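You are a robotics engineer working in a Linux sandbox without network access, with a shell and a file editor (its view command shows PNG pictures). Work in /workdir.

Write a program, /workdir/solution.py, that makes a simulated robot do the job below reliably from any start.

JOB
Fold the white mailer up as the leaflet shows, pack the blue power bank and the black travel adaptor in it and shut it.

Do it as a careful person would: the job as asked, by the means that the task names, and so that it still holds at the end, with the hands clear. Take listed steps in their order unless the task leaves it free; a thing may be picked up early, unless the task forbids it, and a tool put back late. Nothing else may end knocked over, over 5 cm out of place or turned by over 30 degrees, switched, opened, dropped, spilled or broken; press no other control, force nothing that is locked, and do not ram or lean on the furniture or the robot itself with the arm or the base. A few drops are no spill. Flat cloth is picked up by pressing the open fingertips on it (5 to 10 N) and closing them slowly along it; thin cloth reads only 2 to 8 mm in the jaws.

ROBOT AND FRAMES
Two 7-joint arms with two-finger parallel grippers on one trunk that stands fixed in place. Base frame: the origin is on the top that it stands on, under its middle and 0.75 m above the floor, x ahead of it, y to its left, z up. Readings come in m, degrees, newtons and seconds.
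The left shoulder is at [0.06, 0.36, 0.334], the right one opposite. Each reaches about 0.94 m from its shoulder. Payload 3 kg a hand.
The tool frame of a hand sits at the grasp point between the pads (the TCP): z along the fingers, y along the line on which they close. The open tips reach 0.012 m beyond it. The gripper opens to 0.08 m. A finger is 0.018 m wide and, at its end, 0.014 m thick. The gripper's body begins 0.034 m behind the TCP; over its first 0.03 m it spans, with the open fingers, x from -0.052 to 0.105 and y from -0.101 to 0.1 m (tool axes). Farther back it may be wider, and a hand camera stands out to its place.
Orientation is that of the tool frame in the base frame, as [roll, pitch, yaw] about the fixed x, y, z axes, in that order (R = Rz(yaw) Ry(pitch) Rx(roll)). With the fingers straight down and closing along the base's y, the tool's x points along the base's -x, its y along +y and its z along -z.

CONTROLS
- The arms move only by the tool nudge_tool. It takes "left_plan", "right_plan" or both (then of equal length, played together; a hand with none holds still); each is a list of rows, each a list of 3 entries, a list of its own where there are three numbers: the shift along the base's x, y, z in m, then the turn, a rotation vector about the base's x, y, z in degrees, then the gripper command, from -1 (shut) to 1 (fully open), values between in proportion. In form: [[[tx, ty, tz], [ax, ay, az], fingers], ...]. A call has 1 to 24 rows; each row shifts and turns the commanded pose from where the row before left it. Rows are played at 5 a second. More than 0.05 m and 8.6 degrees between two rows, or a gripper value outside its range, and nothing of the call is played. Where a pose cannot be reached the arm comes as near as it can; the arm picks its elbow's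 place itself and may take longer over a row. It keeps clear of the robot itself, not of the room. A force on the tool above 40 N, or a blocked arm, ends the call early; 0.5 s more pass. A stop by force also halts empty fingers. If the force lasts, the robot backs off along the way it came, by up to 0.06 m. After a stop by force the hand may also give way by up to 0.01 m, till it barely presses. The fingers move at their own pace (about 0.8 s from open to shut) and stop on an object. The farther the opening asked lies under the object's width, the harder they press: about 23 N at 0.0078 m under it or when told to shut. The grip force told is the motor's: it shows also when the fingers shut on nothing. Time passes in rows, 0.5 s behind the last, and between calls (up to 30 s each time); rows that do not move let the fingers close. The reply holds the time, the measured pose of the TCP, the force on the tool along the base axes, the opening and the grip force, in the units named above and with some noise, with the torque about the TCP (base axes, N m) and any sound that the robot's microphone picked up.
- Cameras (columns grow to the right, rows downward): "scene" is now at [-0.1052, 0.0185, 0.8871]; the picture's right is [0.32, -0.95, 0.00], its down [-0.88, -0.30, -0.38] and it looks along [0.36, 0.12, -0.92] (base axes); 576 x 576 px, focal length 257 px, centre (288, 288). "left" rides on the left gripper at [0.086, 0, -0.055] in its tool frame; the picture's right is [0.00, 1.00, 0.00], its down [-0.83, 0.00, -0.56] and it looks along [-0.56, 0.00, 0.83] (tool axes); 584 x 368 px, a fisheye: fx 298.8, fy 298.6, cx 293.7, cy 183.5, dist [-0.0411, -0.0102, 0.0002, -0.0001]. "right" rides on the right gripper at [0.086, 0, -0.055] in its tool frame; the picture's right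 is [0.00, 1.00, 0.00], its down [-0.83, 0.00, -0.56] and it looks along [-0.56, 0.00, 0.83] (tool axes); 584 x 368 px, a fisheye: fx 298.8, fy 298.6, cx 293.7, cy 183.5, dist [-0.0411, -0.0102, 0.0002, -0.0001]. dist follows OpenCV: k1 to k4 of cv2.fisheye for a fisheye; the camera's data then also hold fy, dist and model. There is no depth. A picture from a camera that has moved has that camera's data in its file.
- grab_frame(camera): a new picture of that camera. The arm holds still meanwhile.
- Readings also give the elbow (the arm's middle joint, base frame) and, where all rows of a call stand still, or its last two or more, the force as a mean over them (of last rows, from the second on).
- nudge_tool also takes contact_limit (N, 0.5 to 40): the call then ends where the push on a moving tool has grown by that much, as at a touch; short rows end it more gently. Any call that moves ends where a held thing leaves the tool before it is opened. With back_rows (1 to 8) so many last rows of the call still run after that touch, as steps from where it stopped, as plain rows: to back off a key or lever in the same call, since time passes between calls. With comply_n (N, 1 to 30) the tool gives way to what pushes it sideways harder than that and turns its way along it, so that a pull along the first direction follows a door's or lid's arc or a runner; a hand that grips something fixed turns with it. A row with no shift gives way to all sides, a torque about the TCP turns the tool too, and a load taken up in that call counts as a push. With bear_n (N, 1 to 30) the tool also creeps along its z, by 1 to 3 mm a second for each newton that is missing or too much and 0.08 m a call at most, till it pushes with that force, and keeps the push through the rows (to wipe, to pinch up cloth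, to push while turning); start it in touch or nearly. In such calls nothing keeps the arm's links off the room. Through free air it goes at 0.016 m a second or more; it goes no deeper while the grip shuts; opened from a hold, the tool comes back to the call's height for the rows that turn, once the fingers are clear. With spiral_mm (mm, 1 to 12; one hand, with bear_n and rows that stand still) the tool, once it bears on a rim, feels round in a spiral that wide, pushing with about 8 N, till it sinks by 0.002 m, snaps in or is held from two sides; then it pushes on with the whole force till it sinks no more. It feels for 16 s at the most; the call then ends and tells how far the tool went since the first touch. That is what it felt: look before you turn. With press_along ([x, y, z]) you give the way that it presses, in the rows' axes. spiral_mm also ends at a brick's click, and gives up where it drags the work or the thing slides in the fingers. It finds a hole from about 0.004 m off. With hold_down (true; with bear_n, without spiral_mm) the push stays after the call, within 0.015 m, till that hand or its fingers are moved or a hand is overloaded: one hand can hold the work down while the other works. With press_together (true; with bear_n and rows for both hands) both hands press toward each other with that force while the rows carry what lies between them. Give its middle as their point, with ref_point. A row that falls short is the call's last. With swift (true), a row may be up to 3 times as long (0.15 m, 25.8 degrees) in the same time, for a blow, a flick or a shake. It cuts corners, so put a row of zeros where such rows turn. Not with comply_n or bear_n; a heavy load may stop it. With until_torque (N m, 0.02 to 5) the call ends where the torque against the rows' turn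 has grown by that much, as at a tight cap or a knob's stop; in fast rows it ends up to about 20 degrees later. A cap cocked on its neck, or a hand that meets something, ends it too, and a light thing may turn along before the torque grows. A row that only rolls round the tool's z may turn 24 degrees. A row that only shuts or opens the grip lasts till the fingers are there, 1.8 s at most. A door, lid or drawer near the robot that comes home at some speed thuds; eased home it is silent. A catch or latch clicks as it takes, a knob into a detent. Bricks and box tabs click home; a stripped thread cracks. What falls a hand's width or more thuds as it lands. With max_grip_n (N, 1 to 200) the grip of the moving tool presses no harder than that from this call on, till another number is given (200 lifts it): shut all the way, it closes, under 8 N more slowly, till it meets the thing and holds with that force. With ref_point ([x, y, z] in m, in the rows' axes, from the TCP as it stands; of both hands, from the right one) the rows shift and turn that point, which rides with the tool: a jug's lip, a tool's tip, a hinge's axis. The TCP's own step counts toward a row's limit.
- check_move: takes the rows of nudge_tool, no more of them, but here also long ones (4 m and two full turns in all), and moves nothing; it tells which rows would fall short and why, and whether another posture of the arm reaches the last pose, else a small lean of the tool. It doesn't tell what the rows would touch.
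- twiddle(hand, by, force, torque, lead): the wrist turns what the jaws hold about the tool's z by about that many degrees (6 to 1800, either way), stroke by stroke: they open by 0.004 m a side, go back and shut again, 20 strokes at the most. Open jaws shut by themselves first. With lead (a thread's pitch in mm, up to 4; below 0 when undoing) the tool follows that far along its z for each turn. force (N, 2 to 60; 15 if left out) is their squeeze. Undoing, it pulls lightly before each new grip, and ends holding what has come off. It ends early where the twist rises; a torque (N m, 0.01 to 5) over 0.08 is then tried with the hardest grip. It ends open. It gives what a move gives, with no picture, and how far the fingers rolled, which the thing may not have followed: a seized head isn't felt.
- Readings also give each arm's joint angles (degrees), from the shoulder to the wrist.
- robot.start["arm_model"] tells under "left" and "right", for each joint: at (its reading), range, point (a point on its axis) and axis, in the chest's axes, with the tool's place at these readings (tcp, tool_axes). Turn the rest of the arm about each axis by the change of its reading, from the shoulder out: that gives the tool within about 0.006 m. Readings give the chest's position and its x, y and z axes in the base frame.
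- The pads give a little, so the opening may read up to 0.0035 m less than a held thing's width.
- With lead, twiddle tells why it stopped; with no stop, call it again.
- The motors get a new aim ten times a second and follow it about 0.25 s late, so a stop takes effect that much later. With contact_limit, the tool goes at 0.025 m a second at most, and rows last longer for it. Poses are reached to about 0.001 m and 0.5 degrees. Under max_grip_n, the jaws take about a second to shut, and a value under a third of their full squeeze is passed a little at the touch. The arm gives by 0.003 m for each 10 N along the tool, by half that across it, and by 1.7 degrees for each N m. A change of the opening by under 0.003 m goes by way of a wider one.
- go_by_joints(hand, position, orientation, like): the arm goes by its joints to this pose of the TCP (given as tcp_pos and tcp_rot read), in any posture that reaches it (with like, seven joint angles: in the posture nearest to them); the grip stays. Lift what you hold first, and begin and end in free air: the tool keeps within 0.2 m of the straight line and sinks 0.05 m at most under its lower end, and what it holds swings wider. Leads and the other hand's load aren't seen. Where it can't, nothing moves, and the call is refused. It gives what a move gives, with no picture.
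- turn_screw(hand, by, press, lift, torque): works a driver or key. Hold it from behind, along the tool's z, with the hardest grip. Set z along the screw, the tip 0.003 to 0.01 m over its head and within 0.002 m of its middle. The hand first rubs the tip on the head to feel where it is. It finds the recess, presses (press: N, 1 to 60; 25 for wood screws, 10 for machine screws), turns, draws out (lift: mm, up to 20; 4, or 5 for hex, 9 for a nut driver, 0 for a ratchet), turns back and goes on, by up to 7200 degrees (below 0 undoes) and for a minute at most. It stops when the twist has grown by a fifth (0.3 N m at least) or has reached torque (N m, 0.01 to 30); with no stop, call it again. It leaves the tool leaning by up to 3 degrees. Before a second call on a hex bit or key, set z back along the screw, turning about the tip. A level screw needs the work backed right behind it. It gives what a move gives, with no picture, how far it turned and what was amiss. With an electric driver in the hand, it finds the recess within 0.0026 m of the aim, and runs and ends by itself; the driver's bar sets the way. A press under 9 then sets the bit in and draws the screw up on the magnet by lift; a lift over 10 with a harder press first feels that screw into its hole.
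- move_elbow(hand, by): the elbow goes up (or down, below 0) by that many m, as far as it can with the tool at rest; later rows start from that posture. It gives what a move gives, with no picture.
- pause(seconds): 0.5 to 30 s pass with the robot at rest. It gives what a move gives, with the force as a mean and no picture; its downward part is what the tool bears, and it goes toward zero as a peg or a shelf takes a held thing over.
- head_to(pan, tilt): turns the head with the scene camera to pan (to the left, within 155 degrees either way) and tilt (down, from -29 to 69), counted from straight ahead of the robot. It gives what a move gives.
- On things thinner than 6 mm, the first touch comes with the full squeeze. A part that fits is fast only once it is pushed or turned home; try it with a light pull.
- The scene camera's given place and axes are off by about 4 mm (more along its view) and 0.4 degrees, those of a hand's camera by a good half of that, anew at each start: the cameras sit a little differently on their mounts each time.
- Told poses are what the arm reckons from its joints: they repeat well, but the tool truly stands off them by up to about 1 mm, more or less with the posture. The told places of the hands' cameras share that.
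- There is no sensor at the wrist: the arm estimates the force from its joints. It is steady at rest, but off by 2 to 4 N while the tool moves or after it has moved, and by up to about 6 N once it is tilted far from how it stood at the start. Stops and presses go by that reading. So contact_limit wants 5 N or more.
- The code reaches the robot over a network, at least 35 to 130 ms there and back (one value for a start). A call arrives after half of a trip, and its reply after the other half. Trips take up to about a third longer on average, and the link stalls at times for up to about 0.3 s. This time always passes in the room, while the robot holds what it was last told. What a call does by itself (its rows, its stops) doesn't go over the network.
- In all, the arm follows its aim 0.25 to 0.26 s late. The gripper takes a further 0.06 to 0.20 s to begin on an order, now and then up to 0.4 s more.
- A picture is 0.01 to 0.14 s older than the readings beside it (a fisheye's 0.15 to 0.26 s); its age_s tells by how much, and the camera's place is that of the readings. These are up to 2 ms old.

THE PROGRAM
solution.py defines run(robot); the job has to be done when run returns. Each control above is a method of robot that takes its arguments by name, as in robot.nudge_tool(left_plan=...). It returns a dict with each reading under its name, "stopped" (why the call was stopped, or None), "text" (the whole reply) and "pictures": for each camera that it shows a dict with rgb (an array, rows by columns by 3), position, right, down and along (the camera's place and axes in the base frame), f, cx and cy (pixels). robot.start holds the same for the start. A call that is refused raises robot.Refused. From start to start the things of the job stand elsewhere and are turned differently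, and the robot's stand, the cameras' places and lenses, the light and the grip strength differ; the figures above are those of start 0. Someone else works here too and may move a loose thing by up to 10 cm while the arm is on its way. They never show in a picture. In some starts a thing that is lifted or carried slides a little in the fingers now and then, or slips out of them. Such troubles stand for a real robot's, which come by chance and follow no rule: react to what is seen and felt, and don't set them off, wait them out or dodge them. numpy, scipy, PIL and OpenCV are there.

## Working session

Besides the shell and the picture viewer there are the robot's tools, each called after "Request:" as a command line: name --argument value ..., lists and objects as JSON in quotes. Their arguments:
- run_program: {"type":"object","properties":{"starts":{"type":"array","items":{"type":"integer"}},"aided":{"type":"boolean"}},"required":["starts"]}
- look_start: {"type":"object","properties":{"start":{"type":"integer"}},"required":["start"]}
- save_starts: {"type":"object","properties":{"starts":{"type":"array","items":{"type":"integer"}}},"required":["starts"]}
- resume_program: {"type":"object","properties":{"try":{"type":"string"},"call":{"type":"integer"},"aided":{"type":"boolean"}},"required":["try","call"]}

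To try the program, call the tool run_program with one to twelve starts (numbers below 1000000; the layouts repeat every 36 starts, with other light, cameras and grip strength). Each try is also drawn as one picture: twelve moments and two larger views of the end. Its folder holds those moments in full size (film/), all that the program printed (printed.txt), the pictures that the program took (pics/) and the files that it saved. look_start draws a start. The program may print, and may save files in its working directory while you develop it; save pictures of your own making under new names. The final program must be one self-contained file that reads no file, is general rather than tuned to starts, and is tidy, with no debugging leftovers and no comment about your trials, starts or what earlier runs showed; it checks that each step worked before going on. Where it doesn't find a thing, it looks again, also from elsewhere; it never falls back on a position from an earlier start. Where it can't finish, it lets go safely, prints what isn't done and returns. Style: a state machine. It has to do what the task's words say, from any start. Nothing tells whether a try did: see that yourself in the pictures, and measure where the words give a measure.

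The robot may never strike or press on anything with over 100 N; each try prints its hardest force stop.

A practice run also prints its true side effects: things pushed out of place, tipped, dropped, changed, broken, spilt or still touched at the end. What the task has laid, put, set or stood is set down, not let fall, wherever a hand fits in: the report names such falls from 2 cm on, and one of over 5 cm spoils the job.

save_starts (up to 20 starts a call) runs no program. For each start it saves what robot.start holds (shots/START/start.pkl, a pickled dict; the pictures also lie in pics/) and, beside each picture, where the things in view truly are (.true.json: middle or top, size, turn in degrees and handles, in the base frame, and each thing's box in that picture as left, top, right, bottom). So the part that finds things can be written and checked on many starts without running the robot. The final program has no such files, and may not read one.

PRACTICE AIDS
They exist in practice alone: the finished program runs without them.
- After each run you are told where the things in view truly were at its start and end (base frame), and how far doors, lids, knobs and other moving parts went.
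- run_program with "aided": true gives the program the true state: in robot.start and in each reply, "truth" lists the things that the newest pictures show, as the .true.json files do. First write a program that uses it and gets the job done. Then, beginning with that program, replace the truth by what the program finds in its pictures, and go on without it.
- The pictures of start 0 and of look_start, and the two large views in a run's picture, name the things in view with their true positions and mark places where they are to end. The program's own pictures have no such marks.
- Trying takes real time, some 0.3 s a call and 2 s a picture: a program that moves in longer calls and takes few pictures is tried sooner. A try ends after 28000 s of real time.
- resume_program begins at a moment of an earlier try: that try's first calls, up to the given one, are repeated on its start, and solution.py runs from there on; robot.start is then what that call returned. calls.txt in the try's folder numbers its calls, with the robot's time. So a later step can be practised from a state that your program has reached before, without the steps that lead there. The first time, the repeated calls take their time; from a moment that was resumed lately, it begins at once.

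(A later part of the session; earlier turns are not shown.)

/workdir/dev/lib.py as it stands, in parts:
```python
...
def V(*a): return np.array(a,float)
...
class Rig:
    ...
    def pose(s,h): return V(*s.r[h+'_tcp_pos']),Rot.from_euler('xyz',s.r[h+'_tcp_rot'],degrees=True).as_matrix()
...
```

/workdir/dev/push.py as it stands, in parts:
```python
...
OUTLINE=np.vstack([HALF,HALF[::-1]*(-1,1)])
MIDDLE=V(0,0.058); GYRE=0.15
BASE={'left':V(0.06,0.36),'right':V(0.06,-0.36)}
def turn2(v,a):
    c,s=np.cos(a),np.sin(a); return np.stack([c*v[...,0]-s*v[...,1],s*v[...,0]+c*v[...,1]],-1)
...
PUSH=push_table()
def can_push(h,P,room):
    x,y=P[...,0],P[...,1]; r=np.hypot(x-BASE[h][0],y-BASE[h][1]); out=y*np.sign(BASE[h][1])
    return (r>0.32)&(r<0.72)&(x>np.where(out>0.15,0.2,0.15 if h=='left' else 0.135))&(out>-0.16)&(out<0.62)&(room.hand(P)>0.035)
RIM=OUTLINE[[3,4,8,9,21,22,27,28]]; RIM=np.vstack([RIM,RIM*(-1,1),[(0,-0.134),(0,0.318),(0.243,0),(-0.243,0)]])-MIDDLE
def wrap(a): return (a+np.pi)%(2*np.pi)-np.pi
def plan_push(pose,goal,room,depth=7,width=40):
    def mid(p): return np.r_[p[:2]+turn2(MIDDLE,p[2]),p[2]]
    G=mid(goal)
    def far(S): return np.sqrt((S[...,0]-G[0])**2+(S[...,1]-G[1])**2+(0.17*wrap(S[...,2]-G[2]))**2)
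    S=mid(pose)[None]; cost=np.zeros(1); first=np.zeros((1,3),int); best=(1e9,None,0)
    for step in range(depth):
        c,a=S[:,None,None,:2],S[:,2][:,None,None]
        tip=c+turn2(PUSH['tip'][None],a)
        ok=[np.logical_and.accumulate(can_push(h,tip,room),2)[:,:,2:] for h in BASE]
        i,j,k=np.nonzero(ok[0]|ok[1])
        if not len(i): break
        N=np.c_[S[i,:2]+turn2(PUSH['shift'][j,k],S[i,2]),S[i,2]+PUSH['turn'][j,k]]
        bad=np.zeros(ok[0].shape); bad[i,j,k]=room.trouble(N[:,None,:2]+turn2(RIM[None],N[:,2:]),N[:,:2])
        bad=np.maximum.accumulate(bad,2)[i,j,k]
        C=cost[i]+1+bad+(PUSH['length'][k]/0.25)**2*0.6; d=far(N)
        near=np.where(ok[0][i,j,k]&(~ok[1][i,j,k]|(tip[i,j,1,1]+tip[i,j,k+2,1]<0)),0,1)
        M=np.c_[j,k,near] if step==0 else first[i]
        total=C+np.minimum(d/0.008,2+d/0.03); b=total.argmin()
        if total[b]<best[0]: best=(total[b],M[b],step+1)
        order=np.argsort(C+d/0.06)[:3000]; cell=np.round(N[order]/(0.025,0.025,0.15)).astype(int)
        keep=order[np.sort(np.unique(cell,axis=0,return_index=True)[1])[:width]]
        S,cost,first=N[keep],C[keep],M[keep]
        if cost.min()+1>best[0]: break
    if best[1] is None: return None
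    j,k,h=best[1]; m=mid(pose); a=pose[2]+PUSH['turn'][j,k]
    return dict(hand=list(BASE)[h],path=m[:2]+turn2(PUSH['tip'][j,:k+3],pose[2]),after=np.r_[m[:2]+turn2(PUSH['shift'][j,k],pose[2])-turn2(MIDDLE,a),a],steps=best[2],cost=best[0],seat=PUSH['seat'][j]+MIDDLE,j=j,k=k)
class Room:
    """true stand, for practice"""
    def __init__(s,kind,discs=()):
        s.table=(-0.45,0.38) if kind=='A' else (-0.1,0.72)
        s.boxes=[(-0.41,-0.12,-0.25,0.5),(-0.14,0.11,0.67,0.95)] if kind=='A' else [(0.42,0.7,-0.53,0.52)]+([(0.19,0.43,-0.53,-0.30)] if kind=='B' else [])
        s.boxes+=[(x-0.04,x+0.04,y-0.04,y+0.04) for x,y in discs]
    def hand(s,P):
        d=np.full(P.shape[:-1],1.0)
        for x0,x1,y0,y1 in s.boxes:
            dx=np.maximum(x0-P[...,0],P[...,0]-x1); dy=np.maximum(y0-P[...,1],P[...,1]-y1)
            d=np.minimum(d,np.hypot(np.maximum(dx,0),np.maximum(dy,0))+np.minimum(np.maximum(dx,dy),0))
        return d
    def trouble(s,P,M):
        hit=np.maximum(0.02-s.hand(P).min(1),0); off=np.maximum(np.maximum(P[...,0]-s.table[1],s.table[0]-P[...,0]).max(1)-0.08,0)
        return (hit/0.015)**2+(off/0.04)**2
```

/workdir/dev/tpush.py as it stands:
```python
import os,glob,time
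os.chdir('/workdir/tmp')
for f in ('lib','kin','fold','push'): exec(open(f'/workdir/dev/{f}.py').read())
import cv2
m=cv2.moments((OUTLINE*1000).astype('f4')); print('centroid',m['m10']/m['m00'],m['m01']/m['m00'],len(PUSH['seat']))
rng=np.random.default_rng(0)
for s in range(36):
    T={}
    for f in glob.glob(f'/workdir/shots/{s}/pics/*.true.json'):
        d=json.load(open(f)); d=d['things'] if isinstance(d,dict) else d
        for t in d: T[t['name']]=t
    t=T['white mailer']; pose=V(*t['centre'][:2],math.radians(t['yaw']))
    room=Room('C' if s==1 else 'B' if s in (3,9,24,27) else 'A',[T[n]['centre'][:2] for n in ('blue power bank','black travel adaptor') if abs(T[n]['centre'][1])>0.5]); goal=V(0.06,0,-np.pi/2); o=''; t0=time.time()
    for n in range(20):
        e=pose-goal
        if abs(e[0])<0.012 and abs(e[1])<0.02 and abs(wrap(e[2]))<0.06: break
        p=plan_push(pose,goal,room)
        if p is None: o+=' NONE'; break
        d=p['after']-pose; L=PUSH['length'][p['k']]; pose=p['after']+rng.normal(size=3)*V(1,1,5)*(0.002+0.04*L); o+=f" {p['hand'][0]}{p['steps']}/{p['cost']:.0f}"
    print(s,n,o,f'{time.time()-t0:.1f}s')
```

```bash
cd /workdir; python3 - <<'EOF'
s=open('dev/push.py').read()
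a=s.index('def plan_push'); b=s.index('class Room')
new='''def plan_slide(pose,goal,room,depth=8,width=30):
    """First move of the cheapest found series of edge pushes (to turn) and drags (to shift)."""
    def mid(p): return np.r_[p[:2]+turn2(MIDDLE,p[2]),p[2]]
    def trouble(N): return room.trouble(N[:,None,:2]+turn2(RIM[None],N[:,2:]))
    G=mid(goal); start=mid(pose)
    spots=np.array([(x,y) for x in np.arange(0.11,0.26,0.035) for y in np.arange(-0.16,0.17,0.08)]+[G[:2]])
    S=start[None]; cost=np.zeros(1); first=np.zeros((1,3),int); best=(1e9,None,0)
    if abs(wrap(start[2]-G[2]))<0.035: return dict(shift=G[:2]-start[:2],steps=1,cost=0)
    for step in range(depth):
        tip=S[:,None,None,:2]+turn2(PUSH['tip'][None],S[:,2][:,None,None])
        ok=[np.logical_and.accumulate(can_push(h,tip,room),2)[:,:,2:] for h in BASE]
        i,j,k=np.nonzero(ok[0]|ok[1])
        N=np.c_[S[i,:2]+turn2(PUSH['shift'][j,k],S[i,2]),S[i,2]+PUSH['turn'][j,k]]
        bad=np.zeros(ok[0].shape); bad[i,j,k]=trouble(N)
        C=cost[i]+1+np.maximum.accumulate(bad,2)[i,j,k]+(PUSH['length'][k]/0.25)**2*0.6
        right=ok[1][i,j,k]&(~ok[0][i,j,k]|(tip[i,j,1,1]+tip[i,j,k+2,1]>0))
        M=np.c_[j,k,right] if step==0 else first[i]
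        i,j=np.indices((len(S),len(spots))).reshape(2,-1); D=np.c_[spots[j],S[i,2]]; way=np.hypot(*(D-S[i])[:,:2].T)
        CD=cost[i]+0.7+way/0.1+np.maximum(trouble(D),trouble((D+S[i])/2))+10*(way<0.02)
        N,C,M=np.vstack([N,D]),np.r_[C,CD],np.vstack([M,np.c_[j,j*0-1,j*0] if step==0 else first[i]])
        off=np.abs(wrap(N[:,2]-G[2])); rest=np.hypot(*(N-G)[:,:2].T)/0.1
        total=C+rest+np.where(off<0.06,off/0.06,50+20*off); b=total.argmin()
        if total[b]<best[0]: best=(total[b],M[b],step+1)
        order=np.argsort(C+0.7*rest+off/0.3)[:3000]; cell=np.round(N[order]/(0.03,0.04,0.2)).astype(int)
        keep=order[np.sort(np.unique(cell,axis=0,return_index=True)[1])[:width]]
        S,cost,first=N[keep],C[keep],M[keep]
        if cost.min()+1>best[0]: break
    j,k,h=best[1]
    if k<0: return dict(shift=spots[j]-start[:2],steps=best[2],cost=best[0])
    a=pose[2]+PUSH['turn'][j,k]
    return dict(hand=list(BASE)[h],path=start[:2]+turn2(PUSH['tip'][j,:k+3],pose[2]),after=np.r_[start[:2]+turn2(PUSH['shift'][j,k],pose[2])-turn2(MIDDLE,a),a],steps=best[2],cost=best[0],seat=PUSH['seat'][j]+MIDDLE,j=j,k=k)
'''
s=s[:a]+new+s[b:]
s=s.replace('def trouble(s,P,M)','def trouble(s,P)').replace('MIDDLE=V(0,0.058)','MIDDLE=V(0,0.061)')
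open('dev/push.py','w').write(s)
s=open('dev/tpush.py').read()
s=s.replace("plan_push","plan_slide").replace("        d=p['after']-pose;","        if 'shift' in p:\n            L=np.linalg.norm(p['shift']); pose=pose+np.r_[p['shift']*min(1,0.16/L)*rng.uniform(0.85,1.15),rng.normal()*L*0.4]; o+=f\" d{L*100:.0f}\"; continue\n        d=p['after']-pose;").replace("{p['steps']}/{p['cost']:.0f}","{np.degrees(d[2]):.0f}/{p['cost']:.0f}")
open('dev/tpush.py','w').write(s)
EOF
python3 dev/tpush.py
```

```text
centroid 0.0 61.29785791378192 139
0 9  l39/12 d18 l44/8 l16/6 l45/6 l2/4 d30 l-2/2 d13 1.0s
1 9  d10 r18/9 r33/8 l48/7 r30/6 l43/4 r3/3 d23 d7 0.7s
2 12  r19/13 d8 l38/11 l39/9 d13 l9/7 d2 l33/6 d13 l34/3 d19 d3 1.6s
3 8  l18/10 d10 r44/7 r34/6 r39/4 r-5/4 d26 d8 0.5s
4 11  d29 l19/12 l38/11 d10 l44/7 l27/5 l35/4 l4/3 d22 l-4/2 d7 1.3s
5 9  r-23/9 r-35/8 d16 l-44/5 l-31/4 r-29/3 d16 l-2/1 d3 0.7s
6 7  d8 l-43/8 l-28/7 d7 r-44/4 l-30/2 r-7/1 0.7s
7 9  l38/13 d18 r28/9 l34/7 l27/6 l35/4 d24 r-8/2 d8 1.0s
8 9  l-33/10 r-28/9 d5 l-47/6 l-31/5 r-33/3 r-4/3 d20 d2 1.0s
9 2  d15 r4/1 0.0s
10 11  d20 l19/11 l33/11 l39/10 r27/8 l-11/6 d24 l23/4 r27/3 r10/1 d2 1.5s
11 10  l-38/10 l-28/9 d10 l-44/6 l-28/4 l-15/3 l-8/3 d4 l-11/1 d3 0.9s
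12 7  l-43/8 d3 l-39/6 d8 l-41/3 l-20/2 l2/1 0.6s
13 9  d17 l-27/9 r-38/8 d7 l-48/6 l-27/5 l-29/3 d16 l5/1 1.1s
14 7  l-43/9 d10 d4 l-47/5 l-41/3 l-20/2 d2 0.6s
15 10  d14 l-42/9 r-27/8 l-44/7 l-30/5 l-32/4 r2/3 d18 r-9/1 d3 1.1s
16 11  d17 l43/11 l44/10 l20/8 r22/8 l38/6 d41 l5/3 d24 r-4/2 d10 1.0s
17 7  d13 l-43/9 l-44/7 r-39/6 l-9/4 r-34/3 d14 0.8s
18 6  d26 l19/5 r12/4 l37/3 d18 d2 0.4s
19 5  d15 r-35/4 l-35/3 l-9/1 d2 0.2s
20 10  d11 l-43/9 l-18/8 r-39/7 r-34/5 r-31/4 l-4/3 d21 r-4/2 d7 1.0s
21 10  d25 r28/9 r28/8 l39/7 d27 r23/4 l39/4 l-2/3 d15 d2 1.4s
22 9  d8 l-42/9 r-10/8 l-34/7 r-39/5 l-16/4 r-27/3 l2/2 d13 1.0s
23 9  d9 l-33/9 l-23/8 l-34/7 r-44/5 l-30/4 r-15/3 d11 r-4/1 1.0s
24 4  d6 r16/4 l33/3 d15 0.1s
25 11  l20/10 l33/8 l44/7 l37/6 l23/4 r-3/4 d26 l-6/2 d9 l-4/1 d2 0.7s
26 8  d5 l-28/9 l-33/8 r-41/6 r-34/5 r-31/4 d23 d6 0.8s
27 2  r-12/3 d19 0.0s
28 9  d10 l-38/9 l-17/7 d5 l-39/7 l-20/5 l-20/4 r-27/2 d10 1.2s
29 8  l-38/9 l-23/8 d8 l-44/5 l-36/3 r-8/3 r-18/2 d5 0.8s
30 8  l-43/9 l-23/8 d12 l-30/5 l-47/3 r-23/2 r3/1 d3 0.6s
31 9  d11 l-28/10 l-43/8 l-28/7 r-39/5 d13 l-35/3 r-15/2 d4 1.1s
32 7  l-43/10 l-43/9 d6 l-44/6 l-35/4 d9 l-30/2 0.8s
33 8  d4 l-43/8 l-28/7 r-34/6 l-20/4 r-32/3 l4/3 d17 0.7s
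34 10  l33/12 l39/11 d21 l34/6 l39/5 d36 l6/3 d22 r2/2 d7 0.8s
35 10  r28/14 l13/12 l41/11 l18/9 r27/7 d34 l35/4 d24 l4/2 d9 1.0s
```

```bash
mkdir -p /workdir/dev/src; cd /workdir/dev/src; cat > a_geo.py <<'EOF'
import math
from collections import namedtuple

import cv2
import numpy as np
from scipy.spatial.transform import Rotation

# ---------------------------------------------------------------------------- geometry

Pose = namedtuple("Pose", "p R")
HANDS = ("left", "right")
SIDE = {"left": 1, "right": -1}
OTHER = {"left": "right", "right": "left"}
UP = np.array([0.0, 0.0, 1.0])
DOWN = np.diag([-1.0, 1.0, -1.0])
TIP = 0.0124
TIP_CORNERS = np.array([(x, y, TIP) for x in (-0.009, 0.009) for y in (-0.0145, 0.0145)])


class Trouble(Exception):
    """A step that did not work."""


def vec(*values):
    return np.array(values, float)


def heading(degrees):
    return vec(math.cos(math.radians(degrees)), math.sin(math.radians(degrees)), 0)


def bearing(v):
    return math.degrees(math.atan2(v[1], v[0]))


def wrap(degrees, middle=0.0):
    return (degrees - middle + 180) % 360 - 180 + middle


def about(axis, degrees):
    return Rotation.from_rotvec(np.asarray(axis) * degrees, degrees=True).as_matrix()


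def turned(v, degrees):
    """Plane vectors turned about the origin; broadcasts."""
    c, s = np.cos(np.radians(degrees)), np.sin(np.radians(degrees))
    return np.stack([c * v[..., 0] - s * v[..., 1], s * v[..., 0] + c * v[..., 1]], -1)


def attitude(yaw, lean=0.0, toward=0.0):
    """Fingers down with the camera on the side opposite to yaw, the wrist leaning toward a bearing."""
    return about(heading(toward + 90), lean) @ about(UP, yaw) @ DOWN


def extent(R, direction):
    """How far the shut fingertips stand out from the TCP along a direction."""
    return float((TIP_CORNERS @ R.T @ direction).max())


def tip_over(point, height, R):
    """The pose with the shut fingertips over a point and their lowest corner at a height."""
    p = vec(point[0], point[1], 0) - R[:, 2] * TIP
    p[2] = height + extent(R, -UP)
    return Pose(p, R)


def shifted(pose, shift):
    return Pose(pose.p + shift, pose.R)


EOF
cat > b_arm.py <<'EOF'
# ---------------------------------------------------------------------------- model of the arms

FOOT = {"left": vec(0.06, 0.36, 0), "right": vec(0.06, -0.36, 0)}
JOINT_LOW = vec(-164, -99, -164, 6, -164, -33, -209)
JOINT_HIGH = vec(164, 99, 164, 174, 164, 179, 119)
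LINKS = ((0, 0.333, 0), (0, 0, -90), (0, 0.316, 90), (0.0825, 0, 90), (-0.0825, 0.384, -90), (0, 0, 90),
         (0.088, 0, 90))
# Capsules (link, end, end, radius); link 7 is the tool frame.
CAPSULES = ((0, (0, 0, -0.27), (0, 0, -0.2), 0.075), (0, (0, 0, -0.15), (0, 0, 0), 0.06),
            (0, (0, -0.07, 0), (0, 0.07, 0), 0.06), (2, (0, 0, -0.22), (0, 0, -0.07), 0.06),
            (2, (0.0825, -0.06, 0), (0.0825, 0.06, 0), 0.055), (4, (0, 0, -0.32), (0, 0, -0.2), 0.055),
            (4, (0, -0.04, -0.2), (0, -0.085, -0.05), 0.04), (4, (0, 0, 0), (0, -0.08, 0), 0.05),
            (5, (0.088, -0.01, 0), (0.088, 0.04, 0), 0.046), (6, (0, 0, 0.06), (0, 0, 0.09), 0.045),
            (7, (0, -0.075, -0.068), (0, 0.075, -0.068), 0.034), (7, (0.04, 0, -0.09), (0.088, 0, -0.062), 0.022))
BALLS_EACH = 5
WRIST_BALLS = slice(6 * BALLS_EACH, None)
POST = np.array([(0, 0, 0.02, 0.05)] + [(x, 0, 0.085, 0.032) for x in (-0.08, -0.04, 0, 0.025, 0.048)]
                + [(-0.16 * (z - 0.1), 0, z, 0.022) for z in np.arange(0.12, 0.85, 0.03)])


def link_frames(hand, q):
    m = -SIDE[hand]
    angles = np.radians([m * q[0], q[1], m * q[2], -q[3], m * q[4], 180 - q[5], m * q[6] + 180])
    frame, frames = np.eye(4), []
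    frame[:3, 3] = FOOT[hand] + 0.001 * UP
    for (a, d, twist), angle in zip(LINKS, angles):
        ct, st = math.cos(math.radians(twist)), math.sin(math.radians(twist))
        c, s = math.cos(angle), math.sin(angle)
        frame = frame @ np.array([[c, -s, 0, a], [s * ct, c * ct, -st, -st * d], [s * st, c * st, ct, ct * d],
                                  [0, 0, 0, 1]])
        frames.append(frame)
    tool = frame.copy()
    tool[:3, 3] += 0.2072 * frame[:3, 2]
    return frames + [tool]


def polar(hand, pose):
    """A pose as seen from the arm's foot: bearing, radius, height, twist of the hand and its lean."""
    offset = pose.p - FOOT[hand]
    azimuth = bearing(offset)
    R = about(UP, -azimuth) @ pose.R
    axis = np.cross(UP, -R[:, 2])
    lean = axis * math.degrees(math.acos(np.clip(-R[2, 2], -1, 1))) / max(np.linalg.norm(axis), 1e-9)
    level = about(lean, -1) @ R
    twist = wrap(bearing(-level[:, 0]), -45 * SIDE[hand])
    return vec(azimuth, math.hypot(*offset[:2]), pose.p[2], twist, lean[0], lean[1])


def from_polar(hand, values):
    azimuth, radius, height, twist, lean_x, lean_y = values
    R = about(UP, azimuth) @ about(vec(lean_x, lean_y, 0), 1) @ about(UP, twist) @ DOWN
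    return Pose(FOOT[hand] + radius * heading(azimuth) + height * UP, R)


def posture(hand, pose):
    """Joint angles with the elbow up that reach a pose, or None."""
    m = -SIDE[hand]
    azimuth, _, _, twist, _, _ = polar(hand, pose)
    q = vec(m * azimuth, 15, 0, 145, 0, 20, np.clip(-m * twist, -205, 115))
    for i in range(40):
        frames = link_frames(hand, q)
        tool = frames[7]
        error = np.r_[pose.p - tool[:3, 3], 0.3 * Rotation.from_matrix(pose.R @ tool[:3, :3].T).as_rotvec()]
        if i > 8 and np.linalg.norm(error) < 1e-4:
            return q
        axes = np.array([f[:3, 2] for f in frames[:7]]) * vec(m, 1, m, -1, m, -1, m)[:, None]
        arms = tool[:3, 3] - np.array([f[:3, 3] for f in frames[:7]])
        jacobian = np.vstack([np.cross(axes, arms).T, 0.3 * axes.T])
        inverse = jacobian.T @ np.linalg.inv(jacobian @ jacobian.T + 1e-5 * np.eye(6))
        change = np.degrees(inverse @ error)
        if i < 8:
            change -= 0.6 * (np.eye(7) - inverse @ jacobian) @ (q * vec(0, 0, 1, 0, 1, 0, 0))
        q = np.clip(q + change * min(1, 20 / max(np.abs(change).max(), 1e-9)), JOINT_LOW, JOINT_HIGH)
    return None


def balls(hand, q):
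    """The arm as balls: rows of x, y, z, radius."""
    frames, rows = link_frames(hand, q), []
    for link, a, b, radius in CAPSULES:
        points = np.linspace(a, b, BALLS_EACH) @ frames[link][:3, :3].T + frames[link][:3, 3]
        rows.append(np.c_[points, np.full(BALLS_EACH, radius)])
    return np.vstack(rows)


def gap_between(a, b):
    return float((np.linalg.norm(a[:, None, :3] - b[None, :, :3], axis=2) - a[:, None, 3] - b[None, :, 3]).min())


def clearance(hand, q, other_q):
    """The least room between an arm and its own foot, the post and the other arm."""
    own = balls(hand, q)
    return min(gap_between(own[WRIST_BALLS], own[:3 * BALLS_EACH]),
               gap_between(own, np.vstack([POST, balls(OTHER[hand], other_q)])))


# ---------------------------------------------------------------------------- moving the arms

OPEN = 0.08


def rest_pose(hand):
    return Pose(FOOT[hand] + vec(0.36, 0, 0.26), attitude(0))


class Rig:
    """Keeps track of the commanded poses and turns paths of poses into rows."""

    def __init__(self, robot):
        self.robot = robot
        self.reading = robot.start
        self.aim = {hand: self.pose(hand) for hand in HANDS}
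        self.opening = {hand: self.gap(hand) for hand in HANDS}

    def call(self, name, **arguments):
        reply = getattr(self.robot, name)(**arguments)
        if "time_s" in reply:
            self.reading = reply
        return reply

    def pose(self, hand):
        R = Rotation.from_euler("xyz", self.reading[hand + "_tcp_rot"], degrees=True).as_matrix()
        return Pose(vec(*self.reading[hand + "_tcp_pos"]), R)

    def joints(self, hand):
        return vec(*self.reading[hand + "_joint angles"])

    def force(self, hand):
        return vec(*self.reading[hand + "_contact_force"])

    def gap(self, hand):
        return self.reading[hand + "_finger_gap"]

    def rows(self, paths, step):
        rows = {hand: [] for hand in paths}
        last = {hand: self.aim[hand] for hand in paths}
        for i in range(max(len(path) for path in paths.values())):
            moves = {}
            for hand, path in paths.items():
                pose = path[min(i, len(path) - 1)]
                moves[hand] = (pose.p - last[hand].p,
                               Rotation.from_matrix(pose.R @ last[hand].R.T).as_rotvec(degrees=True))
                last[hand] = pose
            count = max(1, *(math.ceil(max(np.linalg.norm(shift) / step, np.linalg.norm(turn) / 8.4) - 1e-6)
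                             for shift, turn in moves.values()))
            for hand, (shift, turn) in moves.items():
                rows[hand] += [((shift / count).tolist(), (turn / count).tolist())] * count
        return rows, last

    def move(self, paths, step=0.048, wait=0, **options):
        """Plays a pose or a list of poses for each hand named; False if it was stopped or fell short."""
        paths = {hand: [path] if isinstance(path, Pose) else path for hand, path in paths.items()}
        rows, ends = self.rows(paths, step)
        plans = {hand: [[list(shift), list(turn), float(np.clip(2 * self.opening[hand] / OPEN - 1, -1, 1))]
                        for shift, turn in rows[hand] + [([0, 0, 0], [0, 0, 0])] * wait] for hand in paths}
        count = len(next(iter(plans.values())))
        size = math.ceil(count / math.ceil(count / 24))
        for first in range(0, count, size):
            reply = self.call("nudge_tool", **{hand + "_plan": plan[first:first + size]
                                               for hand, plan in plans.items()}, **options)
            if reply["stopped"] or "out of reach" in reply["text"]:
                self.aim.update({hand: self.pose(hand) for hand in paths})
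                return False
        self.aim.update(ends)
        return True

    def must(self, paths, **options):
        if not self.move(paths, **options):
            raise Trouble("a move was stopped or fell short")

    def grip(self, hand, opening, **options):
        self.opening[hand] = opening
        self.move({hand: self.aim[hand]}, **options)

    def by(self, hand, shift, **options):
        return self.move({hand: shifted(self.aim[hand], shift)}, **options)

    def swing(self, goals):
        """Takes hands through free air, each round its own foot, and puts their elbows right."""
        ends = {hand: (polar(hand, self.aim[hand]), polar(hand, goal)) for hand, goal in goals.items()}
        for count in range(1, 60):
            paths = {hand: [from_polar(hand, values) for values in np.linspace(a, b, count + 1)[1:]]
                     for hand, (a, b) in ends.items()}
            if len(next(iter(self.rows(paths, 0.048)[0].values()))) == count:
                break
        arrived = self.move(paths)
        for hand, goal in goals.items():
            q = posture(hand, goal)
            if q is not None and (not arrived or np.abs(q - self.joints(hand)).max() > 35):
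                try:
                    reply = self.call("go_by_joints", hand=hand, position=goal.p.tolist(), like=q.tolist(),
                                      orientation=Rotation.from_matrix(goal.R).as_euler("xyz", degrees=True).tolist())
                    self.aim[hand] = self.pose(hand) if reply["stopped"] else goal
                except self.robot.Refused:
                    pass
            if np.linalg.norm(self.pose(hand).p - goal.p) > 0.01:
                raise Trouble("the %s hand did not get to its place" % hand)

    def rest(self, *hands):
        goals = {hand: rest_pose(hand) for hand in hands if np.linalg.norm(self.aim[hand].p - rest_pose(hand).p) > 0.02}
        if goals:
            self.swing(goals)

    def ease(self, hand, pose):
        """How far a pose keeps from the joints' ends and from the rest of the robot: 1 is ample, under 0 too little."""
        q = posture(hand, pose)
        if q is None:
            return -1.0
        joints = min((q - JOINT_LOW).min(), (JOINT_HIGH - q).min() + 2, (q[5] + 4) * 1.2, (100 - abs(q[4])) / 2)
        room = clearance(hand, q, posture(OTHER[hand], rest_pose(OTHER[hand])))
        return min(1.0, (joints - 4) / 12, (room - 0.012) / 0.03)


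EOF
cd /workdir; cat > dev/titems.py <<'EOF'
import glob,json,time
for f in ('a_geo','b_arm'): exec(open(f'/workdir/dev/src/{f}.py').read())
class R_:
    ease=Rig.ease
rig=R_()
def grasps(c,yaw,sizes,height):
    out=[]
    for hand in HANDS:
        r=np.linalg.norm((c-FOOT[hand])[:2])
        if r>0.75: continue
        for k,w in enumerate(sizes):
            if w>0.06: continue
            for flip in (0,180):
                for skew in (0,-18,18):
                    for lean in (0,14,28,40):
                        psi=yaw+90*k+90+flip+skew
                        out.append((lean+1.5*abs(skew)+(25 if r>0.42 else 0),hand,psi,lean,skew))
    for cost,hand,psi,lean,skew in sorted(out):
        R=attitude(psi,lean,psi); p=tip_over(c,0.004,R); e=rig.ease(hand,p)
        if e>0.3:
            e2=rig.ease(hand,shifted(p,0.06*UP))
            if e2>0.3: return hand,lean,skew,round(e,1),round(e2,1),posture(hand,p).round().astype(int).tolist()
for s in range(36):
    T={}
    for f in glob.glob(f'/workdir/shots/{s}/pics/*.true.json'):
        d=json.load(open(f)); d=d['things'] if isinstance(d,dict) else d
        for t in d: T[t['name']]=t
    o=[]; t0=time.time()
    for n in ('blue power bank','black travel adaptor'):
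        t=T[n]; o.append(grasps(vec(*t['centre']),t['yaw'],t['size'][:2],t['size'][2]))
    print(s,*o,round(time.time()-t0,1))
print(T['blue power bank'],T['black travel adaptor'])
EOF
python3 dev/titems.py
```

```text
0 ('left', 0, 0, 1.0, 0.7, [81, 34, 0, 124, 0, 22, -60]) ('left', 14, 0, 1.0, 1.0, [-39, 18, -3, 153, -3, 22, -6]) 0.1
1 ('right', 28, 18, 0.7, 0.9, [59, 34, 23, 128, 23, 35, 45]) ('right', 28, 0, np.float64(0.8), np.float64(0.5), [-81, 15, 21, 163, 40, 26, 13]) 0.2
2 ('left', 0, 0, 1.0, 1.0, [75, 32, 0, 129, 0, 19, -29]) ('left', 14, 0, np.float64(0.9), np.float64(0.7), [-72, 16, 16, 161, 14, 16, 21]) 0.0
3 ('left', 28, 0, np.float64(0.7), np.float64(0.5), [-22, 14, -16, 164, -30, 28, -10]) ('left', 40, 18, 0.7, 0.7, [31, 55, 49, 125, 11, 10, 81]) 0.4
4 ('left', 0, 0, 1.0, 1.0, [79, 32, 0, 129, 0, 19, -96]) ('left', 28, 0, np.float64(1.0), np.float64(0.8), [-26, 16, -15, 160, -26, 30, -12]) 0.1
5 ('right', 40, 0, np.float64(0.7), np.float64(0.5), [41, 15, -2, 163, -4, 41, -1]) ('left', 14, 0, np.float64(0.6), np.float64(0.3), [-23, 14, 10, 165, 9, 15, 10]) 0.1
6 ('left', 0, 0, 1.0, 1.0, [80, 32, 0, 128, 0, 20, -187]) ('left', 14, 0, np.float64(0.8), np.float64(0.6), [-55, 15, 0, 162, 0, 17, 0]) 0.0
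7 ('right', 14, 0, np.float64(0.6), np.float64(0.4), [37, 14, 8, 164, 7, 15, 9]) ('left', 28, 0, 1.0, np.float64(0.9), [-54, 15, 2, 159, 3, 34, 2]) 0.1
8 ('left', 0, 0, 1.0, 1.0, [70, 33, 0, 125, 0, 21, -111]) ('left', 14, 0, np.float64(0.9), np.float64(0.7), [-58, 15, -3, 162, -3, 18, -4]) 0.0
9 ('left', 28, 0, np.float64(0.9), np.float64(0.7), [-14, 16, -21, 161, -38, 27, -15]) ('left', 0, 0, 1.0, 1.0, [70, 35, 0, 122, 0, 23, -113]) 0.1
10 ('left', 0, 0, 1.0, 1.0, [76, 32, 0, 130, 0, 19, 46]) ('left', 28, 0, np.float64(0.7), np.float64(0.4), [-46, 13, -9, 164, -15, 30, -6]) 0.1
11 ('right', 14, 0, 1.0, np.float64(0.9), [30, 17, 19, 160, 15, 15, 27]) ('left', 14, 0, 1.0, 1.0, [-71, 17, -1, 157, -1, 20, -2]) 0.0
12 ('left', 0, 0, 1.0, 1.0, [78, 37, 0, 118, 0, 25, -85]) ('left', 14, 0, np.float64(0.5), np.float64(0.3), [-51, 13, 3, 166, 3, 15, 3]) 0.1
13 ('left', 0, 0, 1.0, 0.8, [79, 36, 0, 120, 0, 24, -67]) ('left', 14, 0, np.float64(0.4), np.float64(0.3), [-7, 19, -38, 167, -8, 4, -54]) 0.1
14 ('right', 14, 0, np.float64(0.6), np.float64(0.3), [63, 14, -14, 165, -12, 14, -14]) ('left', 28, 0, np.float64(1.0), np.float64(0.8), [-67, 15, -2, 160, -4, 33, -2]) 0.1
15 ('left', 0, 0, 1.0, 1.0, [69, 34, 0, 124, 0, 22, -115]) ('left', 14, 0, 1.0, np.float64(1.0), [-46, 16, -5, 158, -5, 19, -8]) 0.0
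16 ('right', 0, 0, np.float64(0.4), np.float64(0.4), [50, 21, 0, 155, 0, 5, -200]) ('left', 14, 0, 1.0, 1.0, [-110, 18, 13, 156, 12, 19, 21]) 0.0
17 ('left', 0, 0, 1.0, 1.0, [75, 34, 0, 124, 0, 22, -174]) ('left', 14, 0, np.float64(0.5), np.float64(0.3), [-27, 14, -12, 166, -10, 14, -12]) 0.1
18 ('left', 0, 0, 1.0, 0.6, [80, 36, 0, 120, 0, 24, -17]) ('left', 28, 0, 1.0, np.float64(0.8), [-36, 15, -5, 160, -8, 33, -4]) 0.1
19 ('right', 14, 0, np.float64(0.7), np.float64(0.5), [17, 17, 29, 164, 17, 10, 36]) ('left', 14, 0, np.float64(0.7), np.float64(0.5), [-105, 14, 3, 164, 3, 16, 3]) 0.0
20 ('left', 0, 0, 0.6, 0.6, [80, 32, 0, 128, 0, 20, 61]) ('left', 14, 0, np.float64(0.7), np.float64(0.5), [-68, 15, 17, 163, 14, 14, 20]) 0.1
21 ('left', 0, 0, 0.5, 0.7, [79, 29, 0, 135, 0, 16, 49]) ('left', 28, 0, 1.0, np.float64(1.0), [-71, 16, 0, 158, 0, 34, 0]) 0.1
22 ('left', 0, 0, 0.8, 0.9, [80, 31, 0, 131, 0, 18, 0]) ('left', 14, 0, 1.0, 1.0, [-38, 20, -5, 150, -6, 24, -11]) 0.1
23 ('left', 28, 0, 0.3, 1.0, [41, 26, 27, 144, 30, 28, 37]) ('left', 0, 0, np.float64(0.4), 1.0, [-71, 20, 0, 157, 0, 3, -65]) 0.1
24 None ('right', 40, 0, 0.4, np.float64(0.5), [67, 16, 6, 163, 13, 41, 3]) 0.3
25 ('right', 40, 0, np.float64(0.9), np.float64(0.7), [5, 16, -4, 161, -7, 42, -2]) ('left', 40, 0, np.float64(1.0), np.float64(0.8), [4, 17, -7, 160, -14, 42, -4]) 0.2
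26 ('left', 14, 0, 1.0, 0.8, [86, 47, -13, 102, -8, 26, -108]) ('left', 28, 0, np.float64(0.9), np.float64(0.7), [11, 15, -10, 161, -17, 31, -8]) 0.2
27 ('left', 28, 0, np.float64(0.7), np.float64(0.4), [-122, 15, 24, 163, 48, 25, 13]) ('left', 0, 0, 0.5, 0.5, [80, 33, 0, 127, 0, 20, -121]) 0.1
28 ('right', 14, 0, np.float64(1.0), np.float64(0.8), [46, 16, -7, 160, -7, 18, -9]) ('left', 28, 0, np.float64(0.6), np.float64(0.4), [-67, 13, 6, 165, 10, 30, 4]) 0.1
29 None ('left', 14, 0, np.float64(0.4), np.float64(0.7), [-114, 22, 37, 163, 6, 4, 66]) 0.3
30 ('left', 0, 0, 1.0, 1.0, [71, 28, 0, 136, 0, 15, 35]) ('left', 14, 0, 1.0, 1.0, [-60, 18, -3, 154, -3, 22, -6]) 0.0
31 ('left', 14, 0, 0.4, 0.4, [68, 32, 17, 130, 13, 23, 65]) ('left', 28, 0, np.float64(1.0), np.float64(0.8), [-76, 15, 5, 160, 8, 33, 4]) 0.2
32 ('right', 0, 0, np.float64(0.4), 1.0, [53, 20, 0, 157, 0, 3, -23]) ('left', 14, 0, np.float64(0.9), np.float64(0.7), [-39, 18, -27, 161, -17, 12, -36]) 0.0
33 ('left', 0, 0, 0.9, 0.9, [79, 35, 0, 123, 0, 22, -96]) ('left', 28, 0, np.float64(0.8), np.float64(0.5), [-84, 14, 16, 163, 28, 29, 11]) 0.1
34 ('left', 0, 0, 0.7, 0.7, [78, 34, 0, 124, 0, 22, 57]) ('left', 14, 0, np.float64(0.8), np.float64(0.7), [-80, 19, 33, 163, 14, 8, 46]) 0.1
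35 ('left', 0, 0, np.float64(0.5), np.float64(0.5), [80, 30, 0, 132, 0, 17, -198]) ('left', 14, 0, np.float64(0.5), np.float64(0.4), [-26, 18, -35, 166, -13, 7, -46]) 0.1
{'name': 'blue power bank', 'centre': [0.153, -0.143, 0.011], 'size': [0.054, 0.1, 0.022], 'yaw': -8.0, 'tilt': 0, 'foot_top_z': [0.0, 0.022]} {'name': 'black travel adaptor', 'centre': [0.166, 0.641, 0.013], 'size': [0.05, 0.056, 0.026], 'yaw': 92.0, 'tilt': 0, 'foot_top_z': [0.0, 0.026], 'box': [171, 129, 215, 173]}
```

```bash
cd /workdir; ls -la . dev dev/src runs | head -120; wc -l dev/*.py dev/src/*.py
```

```text
.:
total 48
drwxr-xr-x  9 agent agent 4096 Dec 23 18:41 .
drwxr-xr-x 22 root  root  4096 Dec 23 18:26 ..
drwxr-xr-x  2 agent agent 4096 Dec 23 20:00 __pycache__
drwxr-xr-x  3 agent agent 4096 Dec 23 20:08 dev
drwxr-xr-x  2 agent agent 4096 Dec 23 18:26 pics
drwxr-xr-x 23 agent agent 4096 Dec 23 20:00 runs
drwxr-xr-x 38 agent agent 4096 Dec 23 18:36 shots
-rw-r--r--  1 agent agent 9448 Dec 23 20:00 solution.py
drwxr-xr-x  3 agent agent 4096 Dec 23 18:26 start0
drwxr-xr-x  2 agent agent 4096 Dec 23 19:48 tmp

dev:
total 104
drwxr-xr-x 3 agent agent 4096 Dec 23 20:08 .
drwxr-xr-x 9 agent agent 4096 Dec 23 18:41 ..
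-rw-r--r-- 1 agent agent  963 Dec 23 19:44 cam.py
-rw-r--r-- 1 agent agent 1169 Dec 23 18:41 e1.py
-rw-r--r-- 1 agent agent 1444 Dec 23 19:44 e10.py
-rw-r--r-- 1 agent agent 1069 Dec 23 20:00 e11.py
-rw-r--r-- 1 agent agent  852 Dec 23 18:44 e2.py
-rw-r--r-- 1 agent agent 1390 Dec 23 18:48 e3.py
-rw-r--r-- 1 agent agent 1961 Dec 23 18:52 e4.py
-rw-r--r-- 1 agent agent 1652 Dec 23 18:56 e5.py
-rw-r--r-- 1 agent agent 1385 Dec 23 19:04 e6.py
-rw-r--r-- 1 agent agent 1400 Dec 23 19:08 e7.py
-rw-r--r-- 1 agent agent 1758 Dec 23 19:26 e8.py
-rw-r--r-- 1 agent agent  862 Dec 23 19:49 e9.py
-rw-r--r-- 1 agent agent 1601 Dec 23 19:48 fitcol.py
-rw-r--r-- 1 agent agent 2168 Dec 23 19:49 fold.py
-rw-r--r-- 1 agent agent 1718 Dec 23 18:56 kin.py
-rwxr-xr-x 1 agent agent   75 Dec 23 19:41 last.sh
-rw-r--r-- 1 agent agent 4493 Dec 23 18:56 lib.py
-rwxr-xr-x 1 agent agent  105 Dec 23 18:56 mk.sh
-rw-r--r-- 1 agent agent 5939 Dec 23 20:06 push.py
drwxr-xr-x 2 agent agent 4096 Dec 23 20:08 src
-rw-r--r-- 1 agent agent 1377 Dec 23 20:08 titems.py
-rw-r--r-- 1 agent agent 1366 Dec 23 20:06 tpush.py

dev/src:
total 24
drwxr-xr-x 2 agent agent  4096 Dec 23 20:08 .
drwxr-xr-x 3 agent agent  4096 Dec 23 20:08 ..
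-rw-r--r-- 1 agent agent  1941 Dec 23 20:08 a_geo.py
-rw-r--r-- 1 agent agent 10084 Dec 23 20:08 b_arm.py

runs:
total 92
drwxr-xr-x 23 agent agent 4096 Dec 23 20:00 .
drwxr-xr-x  9 agent agent 4096 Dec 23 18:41 ..
drwxr-xr-x  3 agent agent 4096 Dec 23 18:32 002_start1
drwxr-xr-x  4 agent agent 4096 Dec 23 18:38 004_start9
drwxr-xr-x  4 agent agent 4096 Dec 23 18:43 005_start26
drwxr-xr-x  4 agent agent 4096 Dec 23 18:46 006_start26
drwxr-xr-x  4 agent agent 4096 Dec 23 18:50 007_start26
drwxr-xr-x  4 agent agent 4096 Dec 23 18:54 008_start26
drwxr-xr-x  4 agent agent 4096 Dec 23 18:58 009_start5
drwxr-xr-x  4 agent agent 4096 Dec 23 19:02 010_start5
drwxr-xr-x  3 agent agent 4096 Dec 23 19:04 011_start5
drwxr-xr-x  3 agent agent 4096 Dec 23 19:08 012_start5
drwxr-xr-x  3 agent agent 4096 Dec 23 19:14 013_start5
drwxr-xr-x  4 agent agent 4096 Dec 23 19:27 014_start26
drwxr-xr-x  4 agent agent 4096 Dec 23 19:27 014_start9
drwxr-xr-x  4 agent agent 4096 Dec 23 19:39 015_start9
drwxr-xr-x  4 agent agent 4096 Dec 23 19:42 016_start9
drwxr-xr-x  4 agent agent 4096 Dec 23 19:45 017_start9
drwxr-xr-x  4 agent agent 4096 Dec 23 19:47 018_start9
drwxr-xr-x  4 agent agent 4096 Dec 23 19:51 019_start9
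drwxr-xr-x  4 agent agent 4096 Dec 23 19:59 020_start26
drwxr-xr-x  4 agent agent 4096 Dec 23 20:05 021_start25
drwxr-xr-x  4 agent agent 4096 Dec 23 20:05 021_start26
   13 dev/cam.py
   17 dev/e1.py
   25 dev/e10.py
   14 dev/e11.py
   15 dev/e2.py
   24 dev/e3.py
   36 dev/e4.py
   32 dev/e5.py
   25 dev/e6.py
   25 dev/e7.py
   30 dev/e8.py
   16 dev/e9.py
   26 dev/fitcol.py
   37 dev/fold.py
   30 dev/kin.py
   70 dev/lib.py
   79 dev/push.py
   32 dev/titems.py
   22 dev/tpush.py
   70 dev/src/a_geo.py
  213 dev/src/b_arm.py
  851 total
```

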